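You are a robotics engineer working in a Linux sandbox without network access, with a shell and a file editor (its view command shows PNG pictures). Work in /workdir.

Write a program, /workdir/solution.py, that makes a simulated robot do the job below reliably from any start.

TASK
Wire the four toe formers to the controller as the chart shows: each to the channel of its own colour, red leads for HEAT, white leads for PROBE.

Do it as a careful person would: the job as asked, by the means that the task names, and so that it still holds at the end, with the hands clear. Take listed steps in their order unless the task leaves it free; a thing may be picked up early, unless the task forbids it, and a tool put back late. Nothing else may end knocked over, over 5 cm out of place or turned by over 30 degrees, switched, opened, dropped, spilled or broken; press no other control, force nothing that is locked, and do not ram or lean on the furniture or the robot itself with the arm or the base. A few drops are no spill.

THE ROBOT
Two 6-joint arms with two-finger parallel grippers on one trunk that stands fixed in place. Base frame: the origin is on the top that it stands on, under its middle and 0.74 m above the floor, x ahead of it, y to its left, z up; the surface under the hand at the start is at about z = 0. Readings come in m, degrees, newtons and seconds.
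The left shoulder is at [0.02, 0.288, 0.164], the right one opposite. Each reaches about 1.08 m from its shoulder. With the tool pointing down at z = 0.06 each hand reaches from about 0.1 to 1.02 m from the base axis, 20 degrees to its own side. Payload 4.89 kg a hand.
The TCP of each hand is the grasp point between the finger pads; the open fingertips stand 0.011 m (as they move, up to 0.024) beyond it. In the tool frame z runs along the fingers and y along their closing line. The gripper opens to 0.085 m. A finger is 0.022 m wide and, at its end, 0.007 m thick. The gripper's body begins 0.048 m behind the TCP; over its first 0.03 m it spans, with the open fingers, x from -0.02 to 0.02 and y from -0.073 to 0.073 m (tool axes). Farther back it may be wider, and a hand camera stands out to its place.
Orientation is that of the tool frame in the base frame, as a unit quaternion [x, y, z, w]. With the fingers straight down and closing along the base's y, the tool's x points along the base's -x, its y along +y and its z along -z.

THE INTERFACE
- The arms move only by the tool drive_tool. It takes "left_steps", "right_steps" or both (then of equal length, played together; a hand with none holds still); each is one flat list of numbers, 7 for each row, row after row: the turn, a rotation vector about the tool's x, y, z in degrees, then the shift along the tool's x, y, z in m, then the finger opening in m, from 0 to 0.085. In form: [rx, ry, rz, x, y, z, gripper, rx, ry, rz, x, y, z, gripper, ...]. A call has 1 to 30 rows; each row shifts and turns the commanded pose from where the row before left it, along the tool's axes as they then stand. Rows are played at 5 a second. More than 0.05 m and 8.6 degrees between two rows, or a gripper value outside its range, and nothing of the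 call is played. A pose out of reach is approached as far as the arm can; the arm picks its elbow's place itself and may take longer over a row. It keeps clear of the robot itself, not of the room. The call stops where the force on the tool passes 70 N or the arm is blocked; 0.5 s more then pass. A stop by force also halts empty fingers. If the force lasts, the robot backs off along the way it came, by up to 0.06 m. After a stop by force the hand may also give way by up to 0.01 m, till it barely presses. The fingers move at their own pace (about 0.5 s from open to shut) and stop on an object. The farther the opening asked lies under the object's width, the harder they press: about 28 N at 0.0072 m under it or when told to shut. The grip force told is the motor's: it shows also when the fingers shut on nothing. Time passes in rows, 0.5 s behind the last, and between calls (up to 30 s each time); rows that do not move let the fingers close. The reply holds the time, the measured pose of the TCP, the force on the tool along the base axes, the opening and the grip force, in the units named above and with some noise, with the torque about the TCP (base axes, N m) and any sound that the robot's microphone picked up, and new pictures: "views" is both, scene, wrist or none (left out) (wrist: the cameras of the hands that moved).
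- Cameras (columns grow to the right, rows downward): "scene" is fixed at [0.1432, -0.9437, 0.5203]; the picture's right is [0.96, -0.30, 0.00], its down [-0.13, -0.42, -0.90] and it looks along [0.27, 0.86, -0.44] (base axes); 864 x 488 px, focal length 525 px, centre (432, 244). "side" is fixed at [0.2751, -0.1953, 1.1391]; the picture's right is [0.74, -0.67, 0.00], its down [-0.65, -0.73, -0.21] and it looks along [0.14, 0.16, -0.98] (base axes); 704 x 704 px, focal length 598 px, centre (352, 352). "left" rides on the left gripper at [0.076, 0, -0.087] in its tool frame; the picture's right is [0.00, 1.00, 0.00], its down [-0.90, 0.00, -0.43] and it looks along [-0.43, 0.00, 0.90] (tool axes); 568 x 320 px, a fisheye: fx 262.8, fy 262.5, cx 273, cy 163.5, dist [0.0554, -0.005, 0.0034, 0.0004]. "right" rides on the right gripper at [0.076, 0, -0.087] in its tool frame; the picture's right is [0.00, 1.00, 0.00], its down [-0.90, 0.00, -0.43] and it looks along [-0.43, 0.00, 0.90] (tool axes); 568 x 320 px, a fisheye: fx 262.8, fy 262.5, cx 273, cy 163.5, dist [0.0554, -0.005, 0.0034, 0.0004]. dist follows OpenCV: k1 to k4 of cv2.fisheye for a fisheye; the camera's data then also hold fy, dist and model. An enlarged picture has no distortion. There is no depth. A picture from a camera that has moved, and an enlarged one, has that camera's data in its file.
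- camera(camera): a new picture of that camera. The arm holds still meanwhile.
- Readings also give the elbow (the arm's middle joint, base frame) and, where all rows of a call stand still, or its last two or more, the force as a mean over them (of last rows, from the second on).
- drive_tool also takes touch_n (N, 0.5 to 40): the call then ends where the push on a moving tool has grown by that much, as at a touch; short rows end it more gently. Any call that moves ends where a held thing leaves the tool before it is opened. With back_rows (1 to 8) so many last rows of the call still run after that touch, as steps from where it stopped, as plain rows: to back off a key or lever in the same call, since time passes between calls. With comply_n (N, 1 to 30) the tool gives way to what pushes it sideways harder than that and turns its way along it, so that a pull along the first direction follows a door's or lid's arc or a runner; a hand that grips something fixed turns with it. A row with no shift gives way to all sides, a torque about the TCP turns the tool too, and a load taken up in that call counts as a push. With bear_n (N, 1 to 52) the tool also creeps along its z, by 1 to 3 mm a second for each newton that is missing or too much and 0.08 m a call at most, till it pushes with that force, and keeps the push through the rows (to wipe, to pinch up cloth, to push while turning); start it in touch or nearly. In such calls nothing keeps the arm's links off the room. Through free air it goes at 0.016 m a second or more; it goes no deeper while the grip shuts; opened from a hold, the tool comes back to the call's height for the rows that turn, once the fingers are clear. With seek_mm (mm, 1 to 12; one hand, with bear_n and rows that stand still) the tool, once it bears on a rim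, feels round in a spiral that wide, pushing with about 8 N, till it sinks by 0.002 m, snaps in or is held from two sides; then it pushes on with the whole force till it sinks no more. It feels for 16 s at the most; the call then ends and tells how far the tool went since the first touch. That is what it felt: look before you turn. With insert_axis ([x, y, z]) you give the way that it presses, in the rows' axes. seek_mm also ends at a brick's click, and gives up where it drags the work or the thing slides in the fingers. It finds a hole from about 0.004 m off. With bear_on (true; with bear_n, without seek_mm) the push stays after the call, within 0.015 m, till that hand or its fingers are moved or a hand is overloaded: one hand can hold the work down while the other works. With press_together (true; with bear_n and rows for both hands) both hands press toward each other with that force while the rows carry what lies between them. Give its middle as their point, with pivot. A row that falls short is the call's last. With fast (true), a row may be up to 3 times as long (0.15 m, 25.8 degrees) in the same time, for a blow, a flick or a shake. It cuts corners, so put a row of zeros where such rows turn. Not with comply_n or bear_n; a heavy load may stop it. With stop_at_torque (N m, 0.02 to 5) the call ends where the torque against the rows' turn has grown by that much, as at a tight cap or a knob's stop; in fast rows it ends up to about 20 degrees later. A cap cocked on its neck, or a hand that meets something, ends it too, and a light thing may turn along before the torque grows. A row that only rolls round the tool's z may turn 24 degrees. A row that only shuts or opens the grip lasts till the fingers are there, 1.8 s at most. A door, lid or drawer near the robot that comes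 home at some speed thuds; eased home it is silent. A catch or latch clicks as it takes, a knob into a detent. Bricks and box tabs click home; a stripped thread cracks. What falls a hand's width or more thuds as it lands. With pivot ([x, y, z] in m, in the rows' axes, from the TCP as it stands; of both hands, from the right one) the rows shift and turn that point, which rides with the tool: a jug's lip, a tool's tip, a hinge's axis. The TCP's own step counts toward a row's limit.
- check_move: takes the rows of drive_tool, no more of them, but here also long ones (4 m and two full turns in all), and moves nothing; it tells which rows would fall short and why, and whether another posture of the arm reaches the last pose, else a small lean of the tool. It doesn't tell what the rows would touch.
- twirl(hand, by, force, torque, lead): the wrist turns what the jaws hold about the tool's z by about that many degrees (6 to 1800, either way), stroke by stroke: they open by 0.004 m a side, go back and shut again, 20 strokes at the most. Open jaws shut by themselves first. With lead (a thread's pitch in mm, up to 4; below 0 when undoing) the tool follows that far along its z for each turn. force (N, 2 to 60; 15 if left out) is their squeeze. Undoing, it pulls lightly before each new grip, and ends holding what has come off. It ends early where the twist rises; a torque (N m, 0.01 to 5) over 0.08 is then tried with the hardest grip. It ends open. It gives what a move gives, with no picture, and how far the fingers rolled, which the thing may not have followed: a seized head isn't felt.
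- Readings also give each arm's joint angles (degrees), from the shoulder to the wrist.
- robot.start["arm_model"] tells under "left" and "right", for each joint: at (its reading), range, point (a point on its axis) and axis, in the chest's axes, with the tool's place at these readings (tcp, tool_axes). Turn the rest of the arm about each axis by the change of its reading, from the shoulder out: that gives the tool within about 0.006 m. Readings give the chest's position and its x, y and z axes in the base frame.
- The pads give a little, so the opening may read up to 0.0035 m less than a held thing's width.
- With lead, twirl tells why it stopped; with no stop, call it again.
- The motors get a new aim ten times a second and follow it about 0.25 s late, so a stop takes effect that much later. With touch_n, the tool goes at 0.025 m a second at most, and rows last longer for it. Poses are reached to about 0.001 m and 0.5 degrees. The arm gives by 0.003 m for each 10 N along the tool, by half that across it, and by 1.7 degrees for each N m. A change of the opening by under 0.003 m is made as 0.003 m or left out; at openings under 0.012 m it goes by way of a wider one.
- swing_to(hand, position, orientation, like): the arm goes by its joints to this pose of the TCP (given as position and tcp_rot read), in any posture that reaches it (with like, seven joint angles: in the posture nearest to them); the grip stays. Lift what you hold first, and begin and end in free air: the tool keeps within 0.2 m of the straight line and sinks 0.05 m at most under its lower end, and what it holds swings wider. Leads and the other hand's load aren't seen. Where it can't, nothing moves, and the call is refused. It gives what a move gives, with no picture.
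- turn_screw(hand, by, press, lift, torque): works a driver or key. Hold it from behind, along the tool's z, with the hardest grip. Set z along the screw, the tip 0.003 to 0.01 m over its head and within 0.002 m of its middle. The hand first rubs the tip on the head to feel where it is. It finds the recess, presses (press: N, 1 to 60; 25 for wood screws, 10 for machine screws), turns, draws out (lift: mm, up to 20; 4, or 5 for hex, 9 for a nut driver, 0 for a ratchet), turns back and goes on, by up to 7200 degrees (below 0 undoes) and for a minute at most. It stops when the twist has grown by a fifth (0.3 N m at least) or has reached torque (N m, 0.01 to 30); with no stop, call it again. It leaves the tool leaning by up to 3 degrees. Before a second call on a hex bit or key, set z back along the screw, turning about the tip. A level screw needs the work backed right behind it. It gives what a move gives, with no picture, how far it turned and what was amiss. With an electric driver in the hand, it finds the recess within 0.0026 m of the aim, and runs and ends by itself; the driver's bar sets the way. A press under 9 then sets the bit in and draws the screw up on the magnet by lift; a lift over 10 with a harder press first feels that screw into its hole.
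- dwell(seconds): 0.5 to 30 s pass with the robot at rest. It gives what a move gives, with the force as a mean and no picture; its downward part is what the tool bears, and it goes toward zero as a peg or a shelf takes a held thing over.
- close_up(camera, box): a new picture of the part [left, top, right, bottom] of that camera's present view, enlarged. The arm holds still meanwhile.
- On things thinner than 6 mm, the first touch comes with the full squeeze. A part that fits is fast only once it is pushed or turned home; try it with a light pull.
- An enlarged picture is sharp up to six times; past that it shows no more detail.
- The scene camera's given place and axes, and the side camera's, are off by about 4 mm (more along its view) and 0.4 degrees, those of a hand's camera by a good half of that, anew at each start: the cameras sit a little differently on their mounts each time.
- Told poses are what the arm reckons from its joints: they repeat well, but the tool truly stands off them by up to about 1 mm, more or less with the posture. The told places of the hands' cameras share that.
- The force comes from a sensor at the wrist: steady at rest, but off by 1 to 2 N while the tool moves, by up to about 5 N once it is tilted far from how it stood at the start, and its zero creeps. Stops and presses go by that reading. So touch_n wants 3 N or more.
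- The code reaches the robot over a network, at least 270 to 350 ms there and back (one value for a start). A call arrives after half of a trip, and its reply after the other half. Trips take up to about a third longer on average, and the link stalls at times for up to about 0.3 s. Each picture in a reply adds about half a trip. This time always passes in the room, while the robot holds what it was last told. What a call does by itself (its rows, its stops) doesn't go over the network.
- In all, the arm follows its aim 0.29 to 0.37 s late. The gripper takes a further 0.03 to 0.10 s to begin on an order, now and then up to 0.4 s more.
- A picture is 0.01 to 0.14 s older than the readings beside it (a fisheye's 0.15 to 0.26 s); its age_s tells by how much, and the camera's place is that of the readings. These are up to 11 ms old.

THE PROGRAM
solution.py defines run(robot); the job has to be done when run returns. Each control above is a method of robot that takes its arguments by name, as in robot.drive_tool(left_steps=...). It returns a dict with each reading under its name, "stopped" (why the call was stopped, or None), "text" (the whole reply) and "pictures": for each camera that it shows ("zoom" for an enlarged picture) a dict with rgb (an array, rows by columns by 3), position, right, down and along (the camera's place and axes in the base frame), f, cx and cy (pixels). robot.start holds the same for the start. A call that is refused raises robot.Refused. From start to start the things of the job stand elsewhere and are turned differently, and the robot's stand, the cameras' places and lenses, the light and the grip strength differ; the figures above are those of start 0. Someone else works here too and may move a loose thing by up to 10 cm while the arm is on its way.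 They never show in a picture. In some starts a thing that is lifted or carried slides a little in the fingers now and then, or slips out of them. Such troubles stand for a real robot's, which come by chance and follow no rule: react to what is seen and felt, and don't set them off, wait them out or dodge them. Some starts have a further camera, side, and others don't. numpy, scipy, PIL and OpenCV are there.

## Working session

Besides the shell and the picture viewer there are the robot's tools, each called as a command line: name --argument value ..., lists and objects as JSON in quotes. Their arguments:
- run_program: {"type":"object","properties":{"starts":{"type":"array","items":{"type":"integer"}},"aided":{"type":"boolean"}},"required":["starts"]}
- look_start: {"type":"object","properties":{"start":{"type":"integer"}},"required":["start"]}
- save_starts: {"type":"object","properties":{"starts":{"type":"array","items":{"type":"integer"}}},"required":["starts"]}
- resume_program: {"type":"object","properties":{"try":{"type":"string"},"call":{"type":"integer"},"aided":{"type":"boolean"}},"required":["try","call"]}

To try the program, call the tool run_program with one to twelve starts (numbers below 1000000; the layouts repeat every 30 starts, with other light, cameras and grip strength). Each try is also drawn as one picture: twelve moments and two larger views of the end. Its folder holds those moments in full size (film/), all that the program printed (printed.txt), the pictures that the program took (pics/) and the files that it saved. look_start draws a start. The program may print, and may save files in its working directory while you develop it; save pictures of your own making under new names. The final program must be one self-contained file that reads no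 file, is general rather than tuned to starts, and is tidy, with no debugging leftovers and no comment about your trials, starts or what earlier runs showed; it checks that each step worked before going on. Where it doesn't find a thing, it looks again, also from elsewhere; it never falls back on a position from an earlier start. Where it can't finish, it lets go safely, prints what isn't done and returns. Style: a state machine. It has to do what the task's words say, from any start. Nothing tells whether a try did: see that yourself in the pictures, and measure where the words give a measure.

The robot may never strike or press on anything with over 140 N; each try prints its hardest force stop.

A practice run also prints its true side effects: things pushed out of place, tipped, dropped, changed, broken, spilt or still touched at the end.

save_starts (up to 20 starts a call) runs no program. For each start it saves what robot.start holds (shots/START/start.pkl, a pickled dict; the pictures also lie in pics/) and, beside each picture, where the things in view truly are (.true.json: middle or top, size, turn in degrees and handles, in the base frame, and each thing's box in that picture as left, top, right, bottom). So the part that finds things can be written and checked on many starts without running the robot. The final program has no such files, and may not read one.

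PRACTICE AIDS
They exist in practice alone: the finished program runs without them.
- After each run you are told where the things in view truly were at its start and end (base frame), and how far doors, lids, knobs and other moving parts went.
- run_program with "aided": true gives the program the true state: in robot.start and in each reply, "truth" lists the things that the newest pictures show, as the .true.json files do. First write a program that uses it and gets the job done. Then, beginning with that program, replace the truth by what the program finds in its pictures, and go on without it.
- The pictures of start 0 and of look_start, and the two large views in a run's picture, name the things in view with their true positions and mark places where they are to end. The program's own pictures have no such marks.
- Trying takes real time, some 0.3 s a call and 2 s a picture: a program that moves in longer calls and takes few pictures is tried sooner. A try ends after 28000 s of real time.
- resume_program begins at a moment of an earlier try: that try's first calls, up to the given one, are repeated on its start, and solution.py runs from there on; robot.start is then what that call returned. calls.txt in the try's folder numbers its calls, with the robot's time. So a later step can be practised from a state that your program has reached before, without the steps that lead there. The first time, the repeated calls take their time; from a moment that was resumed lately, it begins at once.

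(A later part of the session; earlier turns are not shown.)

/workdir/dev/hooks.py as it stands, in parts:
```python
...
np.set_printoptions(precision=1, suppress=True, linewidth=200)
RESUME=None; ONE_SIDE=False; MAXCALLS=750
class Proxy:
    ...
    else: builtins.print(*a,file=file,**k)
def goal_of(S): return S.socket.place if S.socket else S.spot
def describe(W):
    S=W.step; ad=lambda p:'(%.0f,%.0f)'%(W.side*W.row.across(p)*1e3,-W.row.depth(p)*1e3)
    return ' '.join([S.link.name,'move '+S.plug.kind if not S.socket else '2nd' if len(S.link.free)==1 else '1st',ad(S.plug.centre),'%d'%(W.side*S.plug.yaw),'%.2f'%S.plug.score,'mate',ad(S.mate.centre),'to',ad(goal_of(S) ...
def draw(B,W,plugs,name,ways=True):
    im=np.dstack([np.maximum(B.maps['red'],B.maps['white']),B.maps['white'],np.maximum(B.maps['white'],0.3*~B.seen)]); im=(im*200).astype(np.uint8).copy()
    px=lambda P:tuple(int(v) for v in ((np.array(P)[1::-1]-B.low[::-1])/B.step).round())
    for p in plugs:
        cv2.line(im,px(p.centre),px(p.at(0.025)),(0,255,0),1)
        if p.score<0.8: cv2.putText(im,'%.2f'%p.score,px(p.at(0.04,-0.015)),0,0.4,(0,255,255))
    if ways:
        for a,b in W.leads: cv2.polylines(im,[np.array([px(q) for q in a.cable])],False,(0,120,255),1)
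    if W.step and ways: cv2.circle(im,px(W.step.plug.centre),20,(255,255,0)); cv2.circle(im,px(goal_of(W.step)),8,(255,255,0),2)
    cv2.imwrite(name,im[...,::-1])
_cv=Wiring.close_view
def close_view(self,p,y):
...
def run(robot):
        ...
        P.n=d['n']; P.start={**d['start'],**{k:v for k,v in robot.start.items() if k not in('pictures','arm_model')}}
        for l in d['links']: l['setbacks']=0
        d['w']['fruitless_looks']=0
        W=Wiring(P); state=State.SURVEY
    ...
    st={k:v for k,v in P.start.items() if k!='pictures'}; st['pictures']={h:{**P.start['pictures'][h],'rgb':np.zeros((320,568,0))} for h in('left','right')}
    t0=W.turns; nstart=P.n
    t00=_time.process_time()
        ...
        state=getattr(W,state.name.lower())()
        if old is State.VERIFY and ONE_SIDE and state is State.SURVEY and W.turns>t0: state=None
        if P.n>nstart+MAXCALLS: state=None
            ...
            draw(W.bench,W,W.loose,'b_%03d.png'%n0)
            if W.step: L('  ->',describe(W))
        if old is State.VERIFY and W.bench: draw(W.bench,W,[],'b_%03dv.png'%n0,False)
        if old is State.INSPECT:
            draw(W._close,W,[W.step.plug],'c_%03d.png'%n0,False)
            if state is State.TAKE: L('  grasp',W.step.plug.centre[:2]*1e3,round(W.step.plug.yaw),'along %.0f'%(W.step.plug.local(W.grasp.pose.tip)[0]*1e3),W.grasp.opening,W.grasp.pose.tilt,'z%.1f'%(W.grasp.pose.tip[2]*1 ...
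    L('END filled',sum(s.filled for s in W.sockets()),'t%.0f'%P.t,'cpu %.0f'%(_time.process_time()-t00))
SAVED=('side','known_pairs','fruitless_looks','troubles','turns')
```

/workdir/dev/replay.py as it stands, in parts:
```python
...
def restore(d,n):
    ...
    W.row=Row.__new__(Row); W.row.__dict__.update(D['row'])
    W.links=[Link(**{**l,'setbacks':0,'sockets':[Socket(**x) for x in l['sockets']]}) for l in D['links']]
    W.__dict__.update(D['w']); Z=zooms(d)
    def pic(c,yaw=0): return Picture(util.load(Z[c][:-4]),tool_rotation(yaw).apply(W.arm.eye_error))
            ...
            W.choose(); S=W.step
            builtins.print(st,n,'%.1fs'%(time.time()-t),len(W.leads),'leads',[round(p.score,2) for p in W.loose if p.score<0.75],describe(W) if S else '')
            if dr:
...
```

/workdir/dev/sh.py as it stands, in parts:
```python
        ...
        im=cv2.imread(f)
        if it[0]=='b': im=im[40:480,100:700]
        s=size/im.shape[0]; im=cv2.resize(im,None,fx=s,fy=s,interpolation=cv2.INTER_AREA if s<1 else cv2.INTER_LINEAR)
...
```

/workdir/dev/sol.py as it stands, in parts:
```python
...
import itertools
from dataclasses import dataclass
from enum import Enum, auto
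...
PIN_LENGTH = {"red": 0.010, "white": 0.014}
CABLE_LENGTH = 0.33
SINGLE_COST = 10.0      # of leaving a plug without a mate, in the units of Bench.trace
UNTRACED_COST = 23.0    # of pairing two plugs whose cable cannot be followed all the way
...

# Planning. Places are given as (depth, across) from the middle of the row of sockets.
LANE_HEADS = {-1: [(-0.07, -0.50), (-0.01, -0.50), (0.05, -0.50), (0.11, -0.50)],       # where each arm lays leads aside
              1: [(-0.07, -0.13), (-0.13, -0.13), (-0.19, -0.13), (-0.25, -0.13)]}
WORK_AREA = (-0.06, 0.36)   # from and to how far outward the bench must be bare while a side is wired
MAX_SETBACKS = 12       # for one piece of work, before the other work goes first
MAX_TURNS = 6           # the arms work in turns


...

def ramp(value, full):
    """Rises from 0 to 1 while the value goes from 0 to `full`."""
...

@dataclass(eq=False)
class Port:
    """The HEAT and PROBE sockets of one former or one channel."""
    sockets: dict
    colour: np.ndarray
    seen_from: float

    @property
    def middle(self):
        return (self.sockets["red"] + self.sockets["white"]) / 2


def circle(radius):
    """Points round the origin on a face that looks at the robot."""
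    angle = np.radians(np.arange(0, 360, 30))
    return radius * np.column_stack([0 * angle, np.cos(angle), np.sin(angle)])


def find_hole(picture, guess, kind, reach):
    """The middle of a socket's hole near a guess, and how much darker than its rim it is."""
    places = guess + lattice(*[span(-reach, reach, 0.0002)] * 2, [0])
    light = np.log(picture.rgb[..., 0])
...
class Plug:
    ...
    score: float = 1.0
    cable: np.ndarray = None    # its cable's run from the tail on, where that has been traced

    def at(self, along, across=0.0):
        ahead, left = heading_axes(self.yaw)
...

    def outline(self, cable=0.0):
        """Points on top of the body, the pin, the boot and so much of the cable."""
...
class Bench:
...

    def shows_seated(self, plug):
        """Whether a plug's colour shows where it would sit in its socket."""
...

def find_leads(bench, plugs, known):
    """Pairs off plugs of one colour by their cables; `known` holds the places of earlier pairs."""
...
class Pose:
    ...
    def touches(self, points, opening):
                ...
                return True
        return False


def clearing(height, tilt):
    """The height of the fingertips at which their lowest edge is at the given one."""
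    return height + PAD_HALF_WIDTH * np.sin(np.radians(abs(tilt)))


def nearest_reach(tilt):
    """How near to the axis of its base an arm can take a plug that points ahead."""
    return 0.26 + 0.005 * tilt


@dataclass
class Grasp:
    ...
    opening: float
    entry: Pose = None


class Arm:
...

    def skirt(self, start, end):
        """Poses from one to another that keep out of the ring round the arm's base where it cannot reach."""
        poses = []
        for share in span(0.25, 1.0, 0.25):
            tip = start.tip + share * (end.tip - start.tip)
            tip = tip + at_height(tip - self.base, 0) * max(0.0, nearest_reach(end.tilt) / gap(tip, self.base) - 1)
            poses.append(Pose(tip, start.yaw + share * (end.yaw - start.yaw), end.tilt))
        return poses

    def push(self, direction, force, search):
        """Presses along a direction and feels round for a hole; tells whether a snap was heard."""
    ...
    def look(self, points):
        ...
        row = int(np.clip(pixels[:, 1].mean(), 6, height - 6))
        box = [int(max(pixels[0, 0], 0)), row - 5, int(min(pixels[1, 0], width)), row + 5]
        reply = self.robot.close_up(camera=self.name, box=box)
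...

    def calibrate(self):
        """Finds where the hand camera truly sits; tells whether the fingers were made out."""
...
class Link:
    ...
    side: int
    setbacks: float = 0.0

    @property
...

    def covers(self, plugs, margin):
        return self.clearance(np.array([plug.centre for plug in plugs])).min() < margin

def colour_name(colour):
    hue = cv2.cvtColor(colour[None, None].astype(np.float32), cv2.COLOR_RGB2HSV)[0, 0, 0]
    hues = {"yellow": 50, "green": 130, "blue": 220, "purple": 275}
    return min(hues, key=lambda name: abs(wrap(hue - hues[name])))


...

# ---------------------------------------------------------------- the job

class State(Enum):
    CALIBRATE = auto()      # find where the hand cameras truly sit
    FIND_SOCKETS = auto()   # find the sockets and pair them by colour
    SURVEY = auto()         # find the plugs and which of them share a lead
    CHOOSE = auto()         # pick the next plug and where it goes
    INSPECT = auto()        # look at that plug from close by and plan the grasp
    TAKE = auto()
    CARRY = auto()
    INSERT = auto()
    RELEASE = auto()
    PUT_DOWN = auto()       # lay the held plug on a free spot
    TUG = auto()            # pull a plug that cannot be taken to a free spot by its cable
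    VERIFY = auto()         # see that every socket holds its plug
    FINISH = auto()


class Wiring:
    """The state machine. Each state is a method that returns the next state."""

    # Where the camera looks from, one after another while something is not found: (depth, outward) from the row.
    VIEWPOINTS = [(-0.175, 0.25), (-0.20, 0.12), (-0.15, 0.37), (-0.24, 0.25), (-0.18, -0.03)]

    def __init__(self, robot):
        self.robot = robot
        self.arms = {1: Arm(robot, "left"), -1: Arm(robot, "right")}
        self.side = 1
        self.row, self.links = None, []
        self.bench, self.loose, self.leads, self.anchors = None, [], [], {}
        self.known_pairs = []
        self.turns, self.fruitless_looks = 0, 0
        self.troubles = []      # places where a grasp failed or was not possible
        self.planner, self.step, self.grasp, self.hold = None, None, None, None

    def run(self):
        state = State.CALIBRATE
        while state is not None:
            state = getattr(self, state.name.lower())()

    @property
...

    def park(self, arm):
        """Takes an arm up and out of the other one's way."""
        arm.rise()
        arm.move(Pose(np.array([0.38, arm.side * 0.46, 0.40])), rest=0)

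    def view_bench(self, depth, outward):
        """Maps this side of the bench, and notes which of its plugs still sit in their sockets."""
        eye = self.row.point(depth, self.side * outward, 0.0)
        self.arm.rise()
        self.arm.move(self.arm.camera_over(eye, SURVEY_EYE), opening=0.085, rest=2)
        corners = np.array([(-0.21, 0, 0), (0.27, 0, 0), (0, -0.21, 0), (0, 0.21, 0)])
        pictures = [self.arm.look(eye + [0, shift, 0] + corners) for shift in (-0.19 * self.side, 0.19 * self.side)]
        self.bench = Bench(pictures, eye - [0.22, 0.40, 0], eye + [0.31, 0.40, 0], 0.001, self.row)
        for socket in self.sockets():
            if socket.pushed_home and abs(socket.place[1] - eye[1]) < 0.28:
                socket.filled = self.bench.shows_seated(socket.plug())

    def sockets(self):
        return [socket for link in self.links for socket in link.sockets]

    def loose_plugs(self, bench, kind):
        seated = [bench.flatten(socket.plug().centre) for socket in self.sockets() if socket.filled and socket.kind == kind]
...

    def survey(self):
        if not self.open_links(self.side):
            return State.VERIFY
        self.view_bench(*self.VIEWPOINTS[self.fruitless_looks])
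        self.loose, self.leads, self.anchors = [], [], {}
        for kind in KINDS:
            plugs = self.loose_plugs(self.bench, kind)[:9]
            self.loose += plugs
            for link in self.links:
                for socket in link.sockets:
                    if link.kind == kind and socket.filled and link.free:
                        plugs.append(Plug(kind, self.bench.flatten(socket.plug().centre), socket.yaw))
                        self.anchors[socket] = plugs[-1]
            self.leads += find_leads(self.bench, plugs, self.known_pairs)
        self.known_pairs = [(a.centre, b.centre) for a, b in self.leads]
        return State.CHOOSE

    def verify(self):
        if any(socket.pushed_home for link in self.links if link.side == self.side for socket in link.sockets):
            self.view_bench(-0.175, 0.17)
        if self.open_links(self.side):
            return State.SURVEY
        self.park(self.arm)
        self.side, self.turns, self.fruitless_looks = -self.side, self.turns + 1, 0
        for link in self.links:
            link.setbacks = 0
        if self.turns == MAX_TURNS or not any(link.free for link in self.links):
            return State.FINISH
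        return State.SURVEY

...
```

View /workdir/v/b.png

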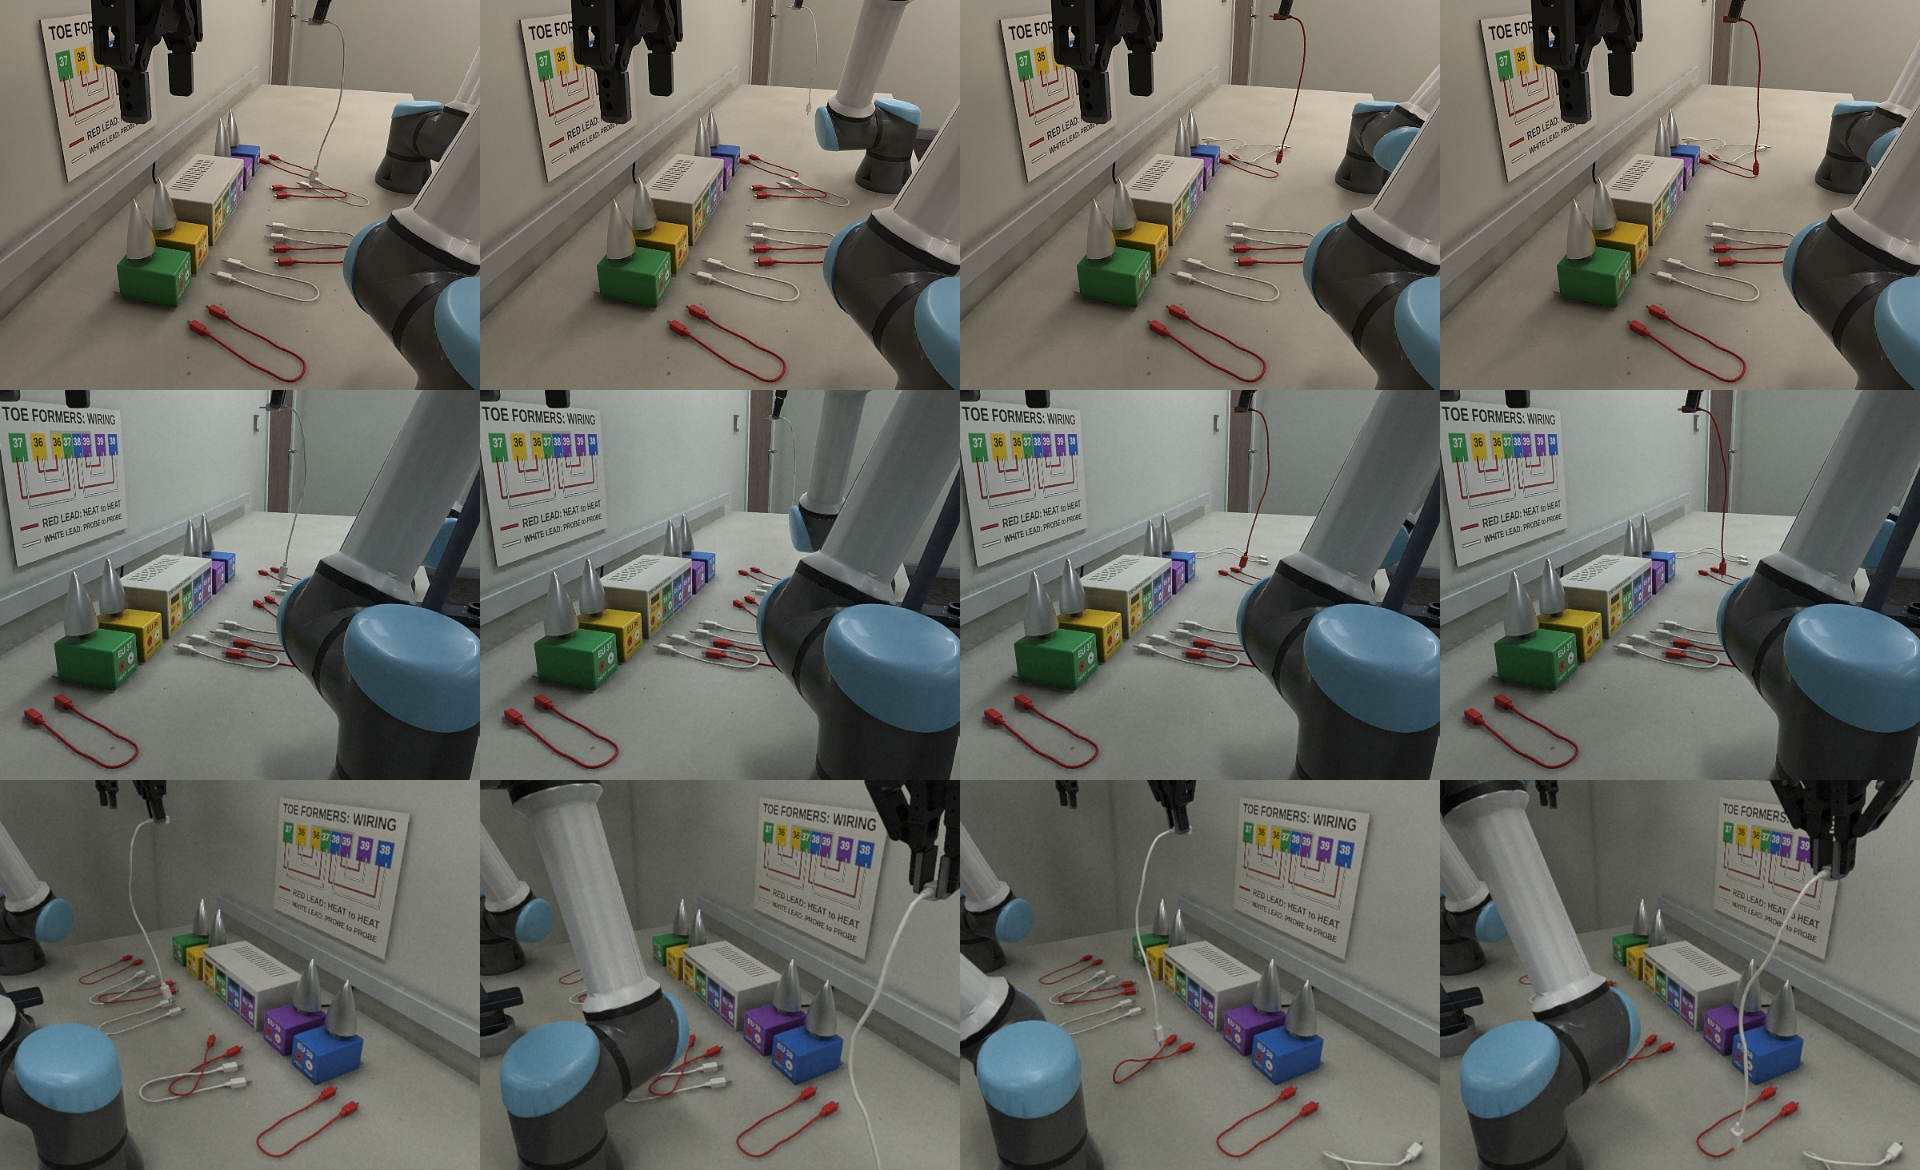

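View /workdir/v/a.png

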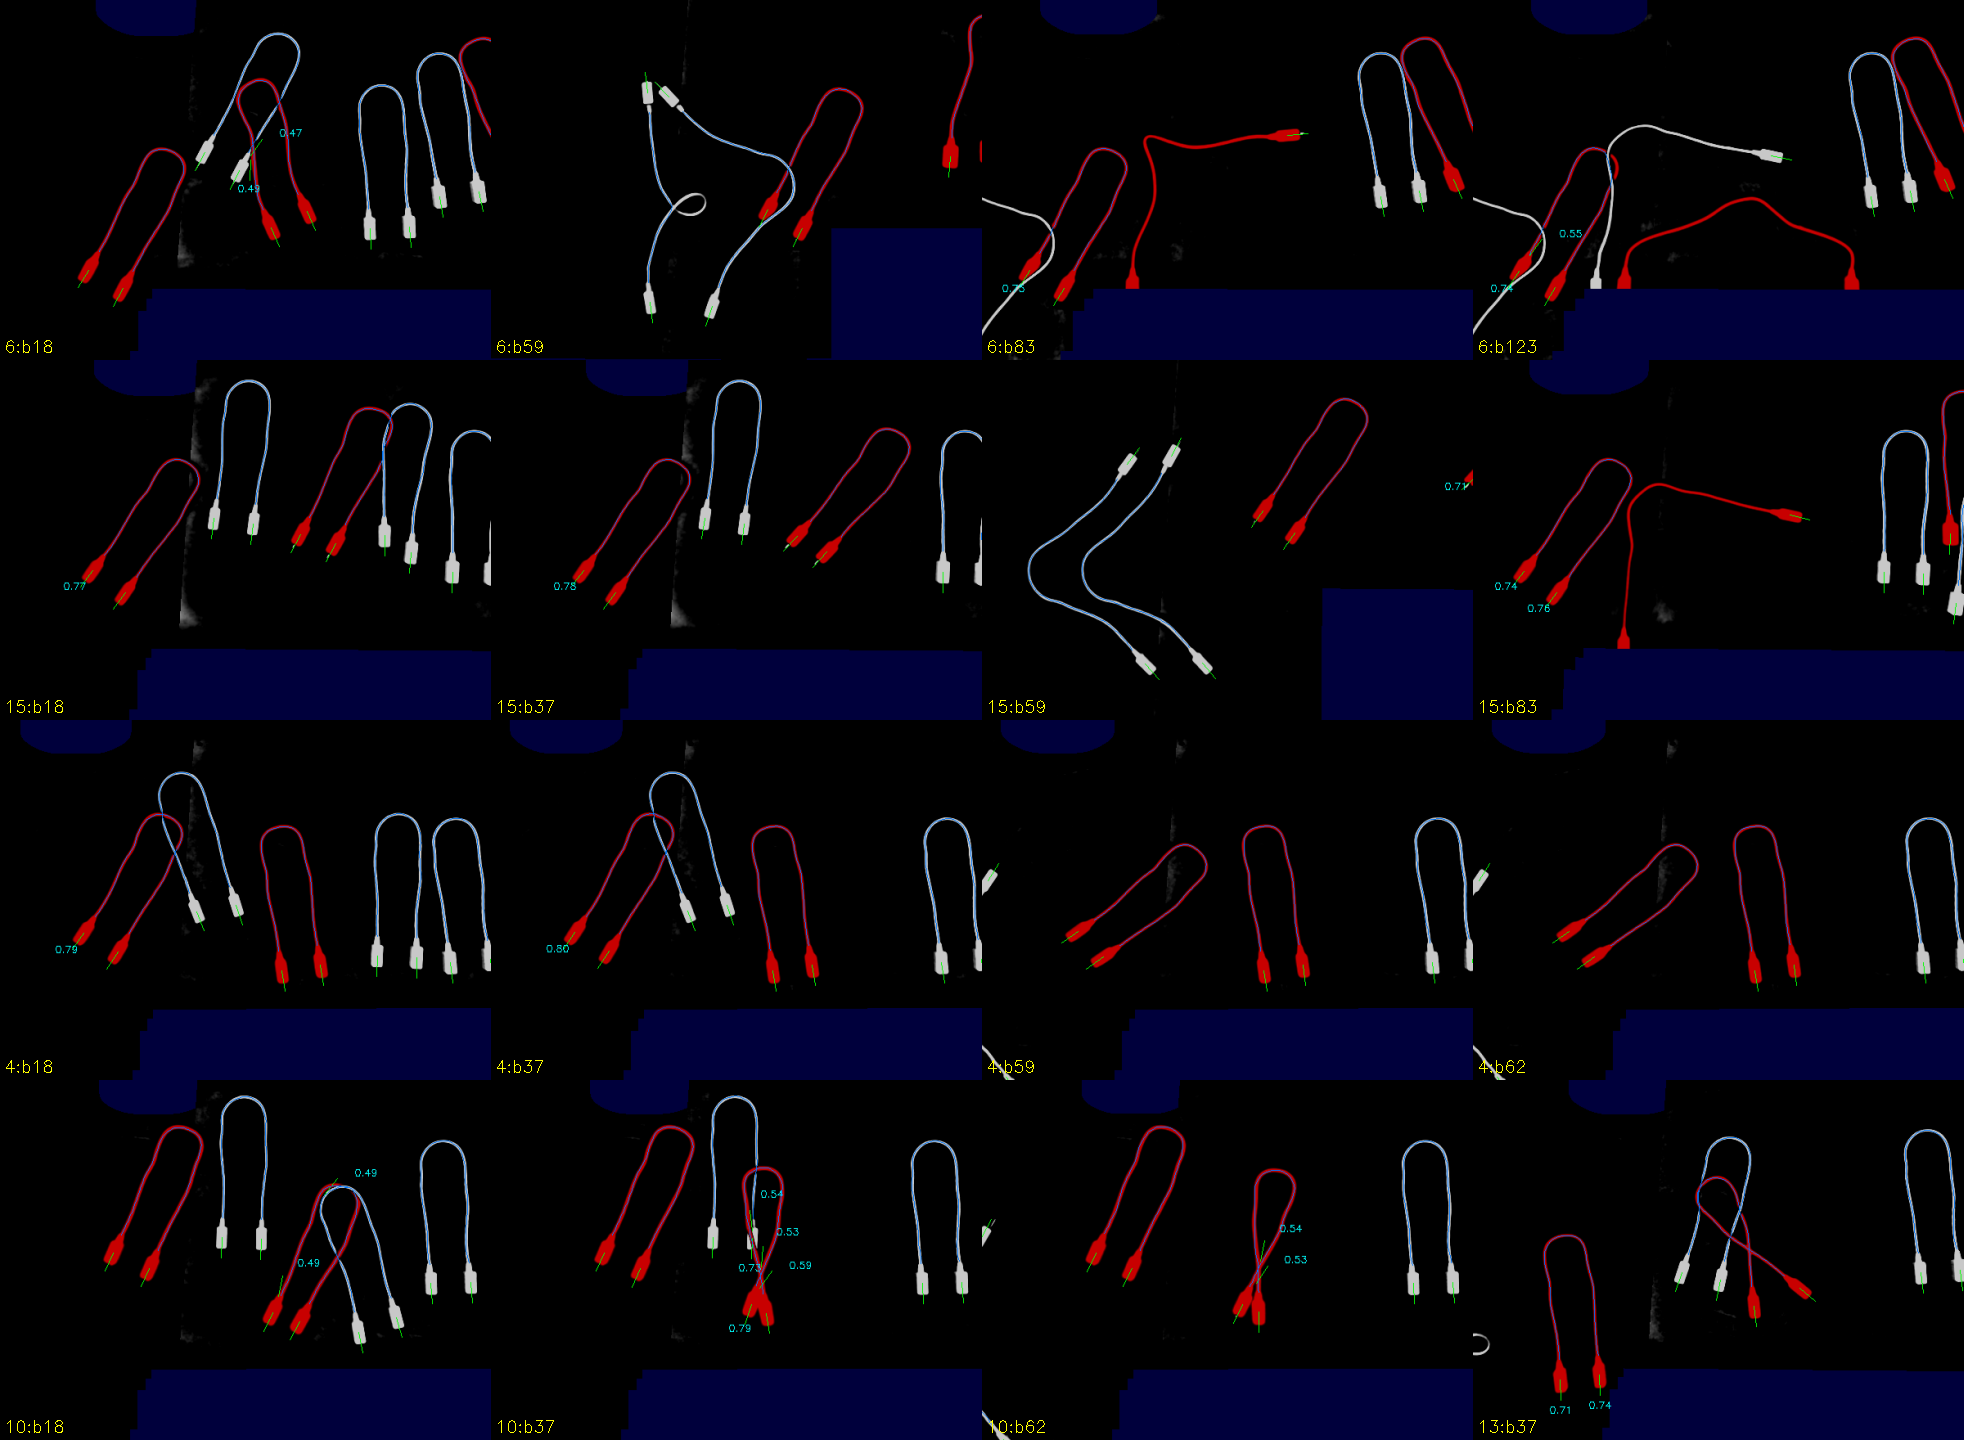

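```bash
cd /workdir && python3 - <<'E'
import sys; sys.path.insert(0,'dev')
from ed import *
between(H,'# Planning.',None,'''# Planning. Places are given as (depth, across) from the middle of the row of sockets.
LAY_BY = {1: (-0.085, -0.13), -1: (0.08, -0.51)}    # where each arm lays leads aside: the bench is longer on the right
WORK_AREA = (-0.03, 0.29)   # from and to how far outward the bench must be bare while a side is wired
LAY_LENGTH = 0.20           # how far the hand travels while it lays a hanging lead out
MAX_TROUBLES = 5            # with one plug, before it is left where it is
MAX_SETBACKS = 14           # with one link, before the other work goes first
''')
# plugs know their mates
sub(B,"""    cable: np.ndarray = None    # its cable's run from the tail on, where that has been traced
""","""    cable: np.ndarray = None    # its cable's run from the tail on, where that has been traced
    mate: "Plug" = None         # the plug at the other end
""")
sub(B,'''    def outline(self''','''    @property
    def curl(self):
        """The angle through which its cable turns to the left; the left plug of a lead has about 180."""
        run = np.diff(self.cable[::4], axis=0)
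        return wrap(np.diff(np.degrees(np.arctan2(run[:, 1], run[:, 0])))).sum()

    def outline(self''')
between(B,'def find_leads',None,'''def find_mates(bench, plugs):
    """Pairs off plugs of one colour by their cables."""
    ends = list(enumerate(plugs))
    for i, plug in enumerate(plugs):
        twin = Plug(plug.kind, plug.centre, wrap(plug.yaw + 180.0))
        if bench.plug_score(plug.kind, np.array([[*plug.centre[:2], twin.yaw]]))[0] > plug.score - 0.18:
            ends.append((i, twin))      # which end holds the cable is in doubt
    ways = {}
    for i, start in ends:
        found, start.cable = bench.trace(start, [end for _, end in ends])
        for (j, end), (cost, way) in zip(ends, found):
            if cost < ways.get((i, j), [UNTRACED_COST])[0]:
                ways[i, j], ways[j, i] = (cost, start.yaw, way), (cost, end.yaw, way[::-1])
    costs = {}
    for (i, a), (j, b) in itertools.combinations(enumerate(plugs), 2):
        doubt = max(0.0, 0.68 - a.score) + max(0.0, 0.68 - b.score)
        costs[i, j] = ways.get((i, j), [UNTRACED_COST])[0] - 5.0 * side_by_side(a, b) + 40.0 * doubt
    pairs = min(pairings(list(range(len(plugs))), costs), key=lambda option: option[0])[1]
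    for i, j in pairs + [pair[::-1] for pair in pairs]:
        plugs[i].mate = plugs[j]
        if (i, j) in ways:
            _, plugs[i].yaw, plugs[i].cable = ways[i, j]
''')
sub(B,'''    def shows_seated(''','''    def is_overlain(self, plug):
        """Whether a cable of the other colour lies on top of a plug's cable."""
        way = np.linspace(plug.cable[:-1], plug.cable[1:], 4).reshape(-1, 2)
        return self.value(self.maps[other_kind(plug.kind)] - self.maps[plug.kind], way).max() > 0.6

    def shows_seated(''')
between(A,'    def skirt(','    def push(','''    def skirt(self, start, end):
        """Poses from one to another that keep out of the ring round the arm's base where it cannot reach."""
        poses = []
        for share in span(0.25, 1.0, 0.25):
            tip, yaw, tilt = (a + share * (b - a) for a, b in zip(astuple(start), astuple(end)))
            poses.append(Pose(outside(tip, self.base, nearest_reach(max(end.tilt, LEAST_TILT))), yaw, tilt))
        return poses

''')
sub(H,'from dataclasses import dataclass','from dataclasses import astuple, dataclass')
sub(G,'def ramp(','''def outside(point, centre, radius):
    """A point, pushed outward if it lies within an upright cylinder."""
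    return point + at_height(point - centre, 0) * max(0.0, radius / gap(point, centre) - 1)


def ramp(''')
sub(A,"box = [int(max(pixels[0, 0], 0)), row - 5, int(min(pixels[1, 0], width)), row + 5]","box = [int(np.clip(pixels[0, 0], 0, width - 20)), row - 5, int(np.clip(pixels[1, 0], 20, width)), row + 5]")
sub(P,"    setbacks: float = 0.0\n","    postponed: bool = False\n")
between(P,'    def covers(','def colour_name','\n')
between(P,'@dataclass\nclass Step',None,'''@dataclass
class Step:
    """A plug to be taken, and the link that it is for; without one, its lead is laid aside."""
    plug: Plug
    link: Link = None

    @property
    def socket(self):
        return self.link.free[0]

    @property
    def tethered(self):
        """Whether the plug's mate already sits in a socket."""
        return self.link is not None and len(self.link.free) == 1


def laying_way(start, end, yaw, tilt):
    """Poses that set the hanging plug of a lead down below `start`, and then lay its cable out towards `end`."""
    shares, heights = (0.0, 0.0, 0.2, 0.5, 0.8, 1.0), (HOIST_HEIGHT, 0.38, 0.31, 0.21, 0.11, CARRY_HEIGHT)
    return [Pose(at_height(start + share * (end - start), z), yaw, tilt) for share, z in zip(shares, heights)]
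''')
s=open(P).read().replace('\n\n\n\ndef colour_name','\n\n\ndef colour_name'); open(P,'w').write(s)

old=open('dev/h_keep.py').read()
def part(a,b): return old[old.index(a):old.index(b)]
new='''

# ---------------------------------------------------------------- the job

class State(Enum):
    CALIBRATE = auto()      # find where the hand cameras truly sit
    FIND_SOCKETS = auto()   # find the sockets and pair them by colour
    SURVEY = auto()         # find the plugs and which of them share a lead
    CHOOSE = auto()         # pick the next plug and where it goes
    INSPECT = auto()        # look at that plug from close by and plan the grasp
    PINCH = auto()          # plan a grasp of its cable instead
    TAKE = auto()
    HOIST = auto()          # lift the whole lead off the bench
    LAY_ASIDE = auto()      # lay the hanging lead out of the way
    BRING = auto()          # lay the hanging lead out in front of its sockets
    CARRY = auto()          # take the second plug of a lead to its socket
    INSERT = auto()
    PUT_DOWN = auto()       # lay the second plug back on the bench
    VERIFY = auto()         # see that every socket of this side holds its plug
    FINISH = auto()


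class Wiring:
    """The state machine. Each state is a method that returns the next state."""

    # The arms work in turns, each on its own side. The first turn only makes room for the left arm's lay-by.
    TURNS = (-1, 1, -1, 1, -1)

    def __init__(self, robot):
        self.arms = {1: Arm(robot, "left"), -1: Arm(robot, "right")}
        self.row, self.links = None, []
        self.bench, self.loose = None, []
        self.turn, self.setbacks, self.fruitless_looks = 0, 0, 0
        self.laid_aside = dict.fromkeys(KINDS, 0)
        self.troubles = []      # places where a grasp failed or was not possible
        self.step, self.grasp, self.hold = None, None, None

    def run(self):
        state = State.CALIBRATE
        while state is not None:
            state = getattr(self, state.name.lower())()

    @property
    def side(self):
        return self.TURNS[self.turn]

    @property
    def arm(self):
        return self.arms[self.side]

    def outward(self, point):
        return self.side * self.row.across(point)

    def sockets(self):
        return [socket for link in self.links for socket in link.sockets]

    def open_links(self):
        return [link for link in self.links if link.side == self.side and link.free and not link.postponed]

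    def troubles_at(self, point):
        return sum(gap(point, place) < 0.012 for place in self.troubles)

    def setback(self, what):
        print(f"A {self.step.plug.kind} plug {what}.")
        self.setbacks += 1

    # ------------------------------------------------------------ looking

'''+part('    def calibrate(self)','    def park(self')+'''    def park(self, arm):
        """Takes an arm up and out of the other one's way."""
        arm.rise()
        arm.move(Pose(np.array([0.42, arm.side * 0.50 - 0.04, 0.40])), rest=0)

    def viewpoints(self):
        """Where the camera looks from, one after another while something is not found."""
        middle = 0.20 * self.side - 0.05
        depth, across = LAY_BY[self.side]
        return [(-0.175, middle), (depth / 2 - 0.13, across + 0.04), (-0.15, middle + 0.13), (-0.20, middle - 0.13), (-0.24, middle)]

    def view_bench(self, depth, across):
        """Maps a part of the bench, and notes which of its plugs still sit in their sockets."""
        eye = self.row.point(depth, across, 0.0)
'''+part('        self.arm.rise()\n        self.arm.move(self.arm.camera_over(eye','    def sockets(self)')+part('    def loose_plugs','    def survey')+'''    def survey(self):
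        if not self.open_links():
            return State.VERIFY
        self.view_bench(*self.viewpoints()[self.fruitless_looks])
        self.loose = []
        for kind in KINDS:
            plugs = self.loose_plugs(self.bench, kind)[:9]
            seated = [socket.plug() for link in self.links if link.kind == kind and link.free
                      for socket in link.sockets if socket.filled]
            find_mates(self.bench, plugs + [Plug(kind, self.bench.flatten(plug.centre), plug.yaw) for plug in seated])
            self.loose += [plug for plug in plugs if plug.mate or plug.score > 0.6]
        return State.CHOOSE

    def verify(self):
        if self.turn > 0:
            self.view_bench(-0.175, 0.17 * self.side)
            if self.open_links():
                return State.SURVEY
        self.park(self.arm)
        if self.turn + 1 == len(self.TURNS) or not any(link.free for link in self.links):
            return State.FINISH
        self.turn, self.setbacks, self.fruitless_looks, self.troubles = self.turn + 1, 0, 0, []
        for link in self.links:
            link.postponed = False
        return State.SURVEY

    # ------------------------------------------------------------ planning

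    def choose(self):
        links = sorted(self.open_links(), key=lambda link: len(link.free))
        if not links:
            return State.VERIFY
        if self.turn == 0:
            steps = self.clearing_steps()
        else:
            steps = self.second_steps(links[0]) if len(links[0].free) == 1 else self.first_steps(links)
        steps = [step for step in steps if self.troubles_at(step.plug.centre) < MAX_TROUBLES]
        if steps and self.setbacks < MAX_SETBACKS:
            self.step, self.fruitless_looks = min(steps, key=lambda step: self.difficulty(step.plug)), 0
            return State.INSPECT
        if self.turn == 0:
            return State.VERIFY
        self.fruitless_looks += 1
        if steps or self.fruitless_looks == len(self.viewpoints()):
            links[0].postponed, self.setbacks, self.fruitless_looks = True, 0, 0
        return State.SURVEY

    def may_hang_on(self, plug, link):
        """Whether a loose plug may be the other end of the lead that is plugged into one socket of a link."""
        seated = [socket.place for socket in link.sockets if socket.filled]
        if len(seated) != 1 or plug.kind != link.kind:
            return False
        if plug.mate:
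            return plug.mate not in self.loose and gap(plug.mate.centre, seated[0]) < 0.03
        return gap(plug.centre, seated[0]) < CABLE_LENGTH and self.outward(plug.centre) > WORK_AREA[0] - 0.04

    def free_plugs(self):
        """The loose plugs within this arm's range whose leads are loose as well."""
        return [plug for plug in self.loose if self.outward(plug.centre) > -0.28
                and self.troubles_at(plug.centre) < MAX_TROUBLES
                and not any(self.may_hang_on(plug, link) for link in self.links)]

    def leads_in_the_way(self):
        """The loose leads with a plug in the work area, or where a finished lead will hang."""
        plugs = self.free_plugs()
        return {frozenset({plug, plug.mate} & set(plugs)) for plug in plugs
                if WORK_AREA[0] < self.outward(plug.centre) < WORK_AREA[1]
                or any(link.clearance(plug.centre[None])[0] < 0.03 for link in self.open_links())}

    def clearing_steps(self):
        """Ways to lay aside a lead that is in the way, if this side will need it."""
        def outward(lead):
            return np.mean([self.outward(plug.centre) for plug in lead])

        steps = []
        for kind in KINDS:
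            leads = [lead for lead in self.leads_in_the_way() if outward(lead) > 0 and next(iter(lead)).kind == kind]
            needed = max(0, FORMERS // 2 - self.laid_aside[kind])
            steps += [Step(plug) for lead in sorted(leads, key=outward, reverse=True)[:needed] for plug in lead]
        return steps

    def first_steps(self, links):
        """Ways to begin a link. The wide ones go first, since their cables hang close to the housings."""
        due = {link.kind: link for link in links if link.width > links[0].width - 0.05}
        in_the_way = self.leads_in_the_way()
        if not in_the_way:
            return [Step(plug, due[plug.kind]) for plug in self.free_plugs() if plug.kind in due]
        return [Step(plug, due.get(plug.kind) if len(in_the_way) == 1 else None) for lead in in_the_way for plug in lead]

    def second_steps(self, link):
        plugs = [plug for plug in self.loose if self.may_hang_on(plug, link)]
        return [Step(plug, link) for plug in [plug for plug in plugs if plug.mate] or plugs]

    def difficulty(self, plug):
        """What speaks against taking a plug next. A lead is best held by its outer plug: then its cable needs no twist."""
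        crowding = self.bench.crowding(self.bench.clutter(plug), plug, -0.004, 0.020)
        nearness = nearest_reach(WORK_TILT) - gap(plug.centre, self.arm.base)
        return (2.5 * self.troubles_at(plug.centre) + 2.0 * ramp(crowding - 10, 60) + 2.0 * ramp(nearness, 0.08)
                + 3.0 * ramp(abs(plug.yaw) - 80, 40) + 1.0 * (self.side * plug.curl < 0) + 0.7 * self.bench.is_overlain(plug)
                + 2.0 * (plug.score < 0.65) + abs(self.outward(plug.centre)))

    def free_spot(self, depth, across, yaw):
        """A spot on the bench for the held plug, near a given place, with room round it and no plugs under its cable."""
        row, bench, (ahead, left) = self.row, self.bench, heading_axes(yaw)
        spots = row.point(*lattice(depth + span(-0.02, 0.02, 0.01), across + span(-0.09, 0.09, 0.01)).T, 0.0)
        body = spots[:, None] + span(-0.03, 0.02, 0.01)[:, None] * ahead
        room = bench.value(bench.clearance(bench.clutter(self.step.plug)), body).min(1)
        cost = 4.0 * ramp(0.034 - room, 0.03) + 4.0 * gap(spots, row.point(depth, across, 0.0))
        cost += 4.0 * ramp(0.37 - gap(spots, self.arms[-self.side].base), 0.02)
        for other in self.loose:
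            cost += 0.5 * ((np.abs((spots - other.centre) @ ahead - 0.14) < 0.14) & (np.abs((spots - other.centre) @ left) < 0.03))
        return spots[np.argmin(cost)]

'''+part('    def obstacles(self','    def plan_pinch').replace('self.planner.troubles_at','self.troubles_at').replace('''        failed_before = self.troubles_at(plug.centre) > 0
''','').replace('def plan_grasp(self, view, plug, obstacles):','def plan_grasp(self, view, plug, obstacles, failed_before):')+'''    # ------------------------------------------------------------ handling

    def close_view(self, point, yaw):
        self.arm.rise()
        self.arm.move(self.arm.camera_over(point, CLOSE_EYE, float(np.clip(yaw, -60, 60))), opening=0.026, rest=2)
        picture = self.arm.look(point + lattice([-0.055, 0.055], [-0.055, 0.055], [0]))
        return Bench([picture], point - 0.055, point + 0.055, 0.0005, self.row)

    def inspect(self):
        """A plug that has twice been impossible to take is taken by its cable."""
        expected = self.step.plug
        troubles = self.troubles_at(expected.centre)
        if troubles in (2, 4):
            return State.PINCH
        self.troubles.append(expected.centre)
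        view = self.close_view(expected.centre, expected.yaw)
        plug = view.find_again(expected)
        if plug.score < 0.55:
            self.setback("is not where it was seen")
            return State.SURVEY
        plug.cable, self.step.plug = expected.cable, plug
        others = [other for kind in KINDS for other in self.loose_plugs(view, kind) if gap(other.centre, plug.centre) > 0.01]
        others += [other for other in self.loose if gap(other.centre, plug.centre) > 0.04]
        self.grasp = self.plan_grasp(view, plug, self.obstacles(others), troubles > 0)
        if self.grasp:
            return State.TAKE
        self.troubles.append(expected.centre)
        return State.CHOOSE

    def pinch(self):
        """The cable is taken near its plug and away from other things."""
        plug = self.step.plug
        self.setback("is hemmed in, so its cable is taken")
        self.troubles.append(plug.centre)
        obstacles = self.obstacles([other for other in self.loose if other is not plug])
        cable = np.column_stack([plug.cable, np.zeros(len(plug.cable))])
        clutter = self.bench.clutter(plug) & ~self.bench.stroke(cable[:40], 0.008)
        places = [Plug(plug.kind, cable[i], yaw_of(cable[i - 3] - cable[i + 3])) for i in range(5, 30)]
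        places.sort(key=lambda place: self.bench.crowding(clutter, place, 0.0, 0.016) + 1500 * gap(place.centre, plug.tail)
                    + 150 * self.troubles_at(place.centre))
        for place, tilt in itertools.product(places, (0.0, WORK_TILT, -15.0, -28.0)):
            pose = Pose(at_height(place.centre, clearing(0.001, tilt)), wrap(place.yaw + 180 * (abs(place.yaw) > 110)), tilt)
            if not pose.touches(obstacles, 0.016) and self.arm.reaches(pose.at_height(0.12), pose):
                view = self.close_view(pose.tip, pose.yaw)
                found = view.find_cable(place)
                pose = pose.shifted(found.centre - place.centre)
                overhung = view.area(view.clutter(found), found, -0.014, 0.014, 0.014) > 30
                entry = self.entry_for(view, pose, PLUG_HEIGHT, obstacles) if overhung else None
                self.grasp = Grasp(pose, 0.016, entry, CABLE_WIDTH)
                self.troubles.append(place.centre)
                return State.TAKE
        return State.CHOOSE

    def holding(self):
        return abs(self.arm.width - self.grasp.width) < 0.0015

    def take(self):
        """A plug that is not held fit for plugging in is laid down where it can be taken better."""
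        arm, step = self.arm, self.step
        if not (arm.take(self.grasp) and self.holding()):
            self.setback("could not be taken")
            arm.let_go(self.grasp.opening, warily=True)
            return State.SURVEY
        self.hold = step.plug.local(arm.tip)[0], arm.tip[2] - step.plug.centre[2]
        fit = self.grasp.width == BODY_WIDTH and self.grasp.pose.tilt >= LEAST_TILT
        if step.tethered:
            return State.CARRY if fit else State.PUT_DOWN
        if not fit:
            step.link = None
        return State.HOIST

    def lost(self):
        self.setback("slipped out of the fingers")
        self.arm.let_go(0.022)
        return State.SURVEY

    def hoist(self):
        """Leads that lie on this one slide off it. Where it may be caught on a finished one, the pull is watched."""
        arm, row, here = self.arm, self.row, self.arm.pose
        cable = np.column_stack([self.step.plug.cable, np.zeros(len(self.step.plug.cable))])
        wary = any(link.clearance(cable).min() < 0.01 for link in self.links if not link.free)
        lifted = here.at_height(0.05)
        top = Pose(row.point(min(row.depth(here.tip), -0.16), row.across(here.tip), HOIST_HEIGHT), row.yaw, max(here.tilt, 0.0))
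        options = {"stride": 0.006, "touch_n": 5.0} if wary else {"stride": 0.025}
        free = arm.move(lifted, *arm.skirt(lifted, top), rest=2, **options)
        if not self.holding():
            return self.lost()
        if not free and arm.tip[2] < HOIST_HEIGHT - 0.05:
            self.setback("is caught with its lead")
            arm.move(lifted, stride=0.025, rest=0)
            return self.set_down()
        return State.BRING if self.step.link else State.LAY_ASIDE

    def lay_out(self, start, end):
        """Takes the hanging lead over `start` and lays it out from there; tells whether the hand got to `end`."""
        arm = self.arm
        way = laying_way(start, end, self.row.yaw, arm.pose.tilt)
        arm.move(*arm.skirt(arm.pose, way[0]), stride=0.03, rest=4)
        return arm.move(*way[1:], stride=0.02, rest=0)

    def set_down(self):
        """Lowers what is held till it lies on something, and lets it go."""
        arm = self.arm
        arm.move(arm.pose.at_height(0.035), rest=0)
        arm.move(arm.pose.at_height(self.grasp.pose.tip[2]), stride=0.004, touch_n=3.0)
        arm.let_go(0.022)
        return State.SURVEY

    def lay_aside(self):
        spot = self.free_spot(*LAY_BY[self.side], self.row.yaw)
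        start = spot - LAY_LENGTH * self.row.ahead
        for arm in self.arms.values():
            start = outside(start, arm.base, nearest_reach(WORK_TILT))
        self.lay_out(start, spot)
        if not self.holding():
            return self.lost()
        self.laid_aside[self.step.plug.kind] += 1
        self.setbacks += 1
        return self.set_down()

    def holding_pose(self, plug, pitch=0.0):
        """The pose in which the held plug lies as given, or is pitched up about the end of its pin."""
        nose = BODY_LENGTH / 2 + PIN_LENGTH[plug.kind]
        along, rise = self.hold
        offset = Rotation.from_euler("ZY", [plug.yaw, -pitch], degrees=True).apply([along - nose, 0, rise])
        return Pose(plug.at(nose) + offset, plug.yaw, self.grasp.pose.tilt + pitch)

    def bring(self):
        """The held plug is for the former; its mate comes to lie in front of the controller."""
        across = self.row.across(self.step.socket.place)
        self.lay_out(self.row.point(-0.105, across - self.side * LAY_LENGTH, 0.0), self.row.point(-0.10, across, 0.0))
        return State.INSERT

    def way_to(self, goal):
        """The poses that lift the held plug, back it off the housings and bring the hand over a goal."""
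        lifted = self.arm.pose.at_height(CARRY_HEIGHT)
        clear = Pose(lifted.tip - max(0.0, self.row.depth(lifted.tip) + 0.08) * self.row.ahead, lifted.yaw, goal.tilt)
        return [lifted, clear, *self.arm.skirt(clear, goal.at_height(CARRY_HEIGHT))]

    def carry(self):
        goal = Pose(self.row.point(-0.11, self.row.across(self.step.socket.place), 0.0), self.row.yaw, self.grasp.pose.tilt)
        self.arm.move(*self.way_to(goal), stride=0.025, rest=0)
        return State.INSERT

    def insert(self):
        arm, step, socket = self.arm, self.step, self.step.socket
        standoff = self.holding_pose(socket.plug(PIN_LENGTH[socket.kind] + 0.014))
        if self.holding() and arm.move(standoff.shifted(0.015 * UP), standoff, stride=0.025, rest=2) and self.push_home(socket):
            if step.tethered:
                self.setbacks, self.troubles = 0, []
            socket.pushed_home = socket.filled = True
            arm.let_go(0.019)
            return State.SURVEY
        if not self.holding():
            return self.lost()
        self.setback(f"did not snap into its socket of {step.link.name}")
        if step.tethered:
            return State.PUT_DOWN
        step.link = None
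        return State.HOIST

    def push_home(self, socket):
        """A plug that hangs nose down jams, and the hand then ends up high: the next push pitches it up."""
        arm, row = self.arm, self.row
'''+part('        picture = arm.look([socket.place','            if arm.push(')+'''            if arm.push(row.ahead, force, 10.0 if attempt else 7.0):
                return True
'''+part('            rise = arm.tip[2] - ready','        if not self.holding():\n            return self.lost()\n        self.setback("the plug did not snap')+'''        return False

    def put_down(self):
        seated = next(socket for socket in self.step.link.sockets if socket.filled)
        toward = np.sign(self.row.across(self.step.socket.place) - self.row.across(seated.place))
        yaw = self.row.yaw + 50.0 * toward
        spot = self.free_spot(-0.16, self.row.across(seated.place) + 0.15 * toward, yaw)
        self.arm.move(*self.way_to(Pose(spot, yaw, max(self.grasp.pose.tilt, 0.0))), stride=0.025, rest=0)
        if not self.holding():
            return self.lost()
        self.setbacks += 1
        return self.set_down()

'''+old[old.index('    def finish(self)'):]
open(J,'w').write(new)
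sub(A,"    entry: Pose = None\n","    entry: Pose = None\n    width: float = BODY_WIDTH   # what the opening reads while the grasp holds\n")
sub(H,"CABLE_LENGTH = 0.33\n","CABLE_LENGTH, CABLE_WIDTH = 0.33, 0.0025    # the width as the squeezing pads read it\n")

# hooks
between(K,'def goal_of','_cv=Wiring','''def describe(W):
    S=W.step; ad=lambda p:'(%.0f,%.0f)'%(W.side*W.row.across(p)*1e3,-W.row.depth(p)*1e3)
    return ' '.join(['aside '+S.plug.kind if not S.link else S.link.name+(' 2nd' if S.tethered else ' 1st'),ad(S.plug.centre),'%d'%(W.side*S.plug.yaw),'%.2f'%S.plug.score,'curl %d'%(W.side*S.plug.curl),'mate '+ad(S.plug.mate.centre) if S.plug.mate else 'single','d%.1f'%W.difficulty(S.plug)])
def draw(B,W,plugs,name,ways=True):
    im=np.dstack([np.maximum(B.maps['red'],B.maps['white']),B.maps['white'],np.maximum(B.maps['white'],0.3*~B.seen)]); im=(im*200).astype(np.uint8).copy()
    px=lambda P:tuple(int(v) for v in ((np.array(P)[1::-1]-B.low[::-1])/B.step).round())
    for p in plugs:
        cv2.line(im,px(p.centre),px(p.at(0.025)),(0,255,0),1)
        if p.score<0.72: cv2.putText(im,'%.2f'%p.score,px(p.at(0.04,-0.015)),0,0.4,(0,255,255))
        if ways and p.mate: cv2.polylines(im,[np.array([px(q) for q in p.cable])],False,(0,120,255),1)
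    if W.step and ways: cv2.circle(im,px(W.step.plug.centre),20,(255,255,0))
    cv2.imwrite(name,im[...,::-1])
''')
sub(K,"        for l in d['links']: l['setbacks']=0\n        d['w']['fruitless_looks']=0","        for l in d['links']: l['postponed']=False\n        d['w']['fruitless_looks']=d['w']['setbacks']=0")
sub(K,"W.turns; nstart","W.turn; nstart"); sub(K,"W.turns>t0","W.turn>t0")
sub(K,"            if W.step: L('  ->',describe(W))","            if state is State.INSPECT: L('  ->',describe(W))")
sub(K,"        if old is State.INSPECT:\n","        if old is State.INSPECT and state is not State.PINCH:\n")
sub(K,"SAVED=('side','known_pairs','fruitless_looks','troubles','turns')","SAVED=('turn','setbacks','laid_aside','fruitless_looks','troubles')")
sub(K,"MAXCALLS=750","MAXCALLS=700")
sub('dev/replay.py',"{**l,'setbacks':0,'sockets'","{**{k:v for k,v in l.items() if k!='setbacks'},'sockets'")
sub('dev/replay.py',"W.__dict__.update(D['w']); Z","W.__dict__.update(D['w'] if 'turn' in D['w'] else dict(turn=1 if D['w']['side']==1 else 0)); Z")
sub('dev/replay.py',"len(W.leads),'leads',","len(W.loose),'plugs',len(W.leads_in_the_way()),'in way',")
sub('dev/sh.py',"im=im[40:480,100:700]","im=im[40:510,20:780]")
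E
dev/mk.sh && python3 -m pyflakes dev/sol.py; python3 dev/replay.py 017:1:13 017:4:13 017:7:13,413 017:8:165 017:11:13,236 017:13:13 017:14:13 017:15:13,208
```

```text
python3.13: No module named pyflakes
Traceback (most recent call last):
  File "/workdir/dev/replay.py", line 30, in <module>
    W=restore(d,n); t=time.time()
  File "/workdir/dev/replay.py", line 11, in restore
    D=pickle.load(open(d+'/state_%03d.pkl'%n,'rb'))
                  ~~~~^^^^^^^^^^^^^^^^^^^^^^^^^^^^
FileNotFoundError: [Errno 2] No such file or directory: 'runs/017_start1/state_013.pkl'
```

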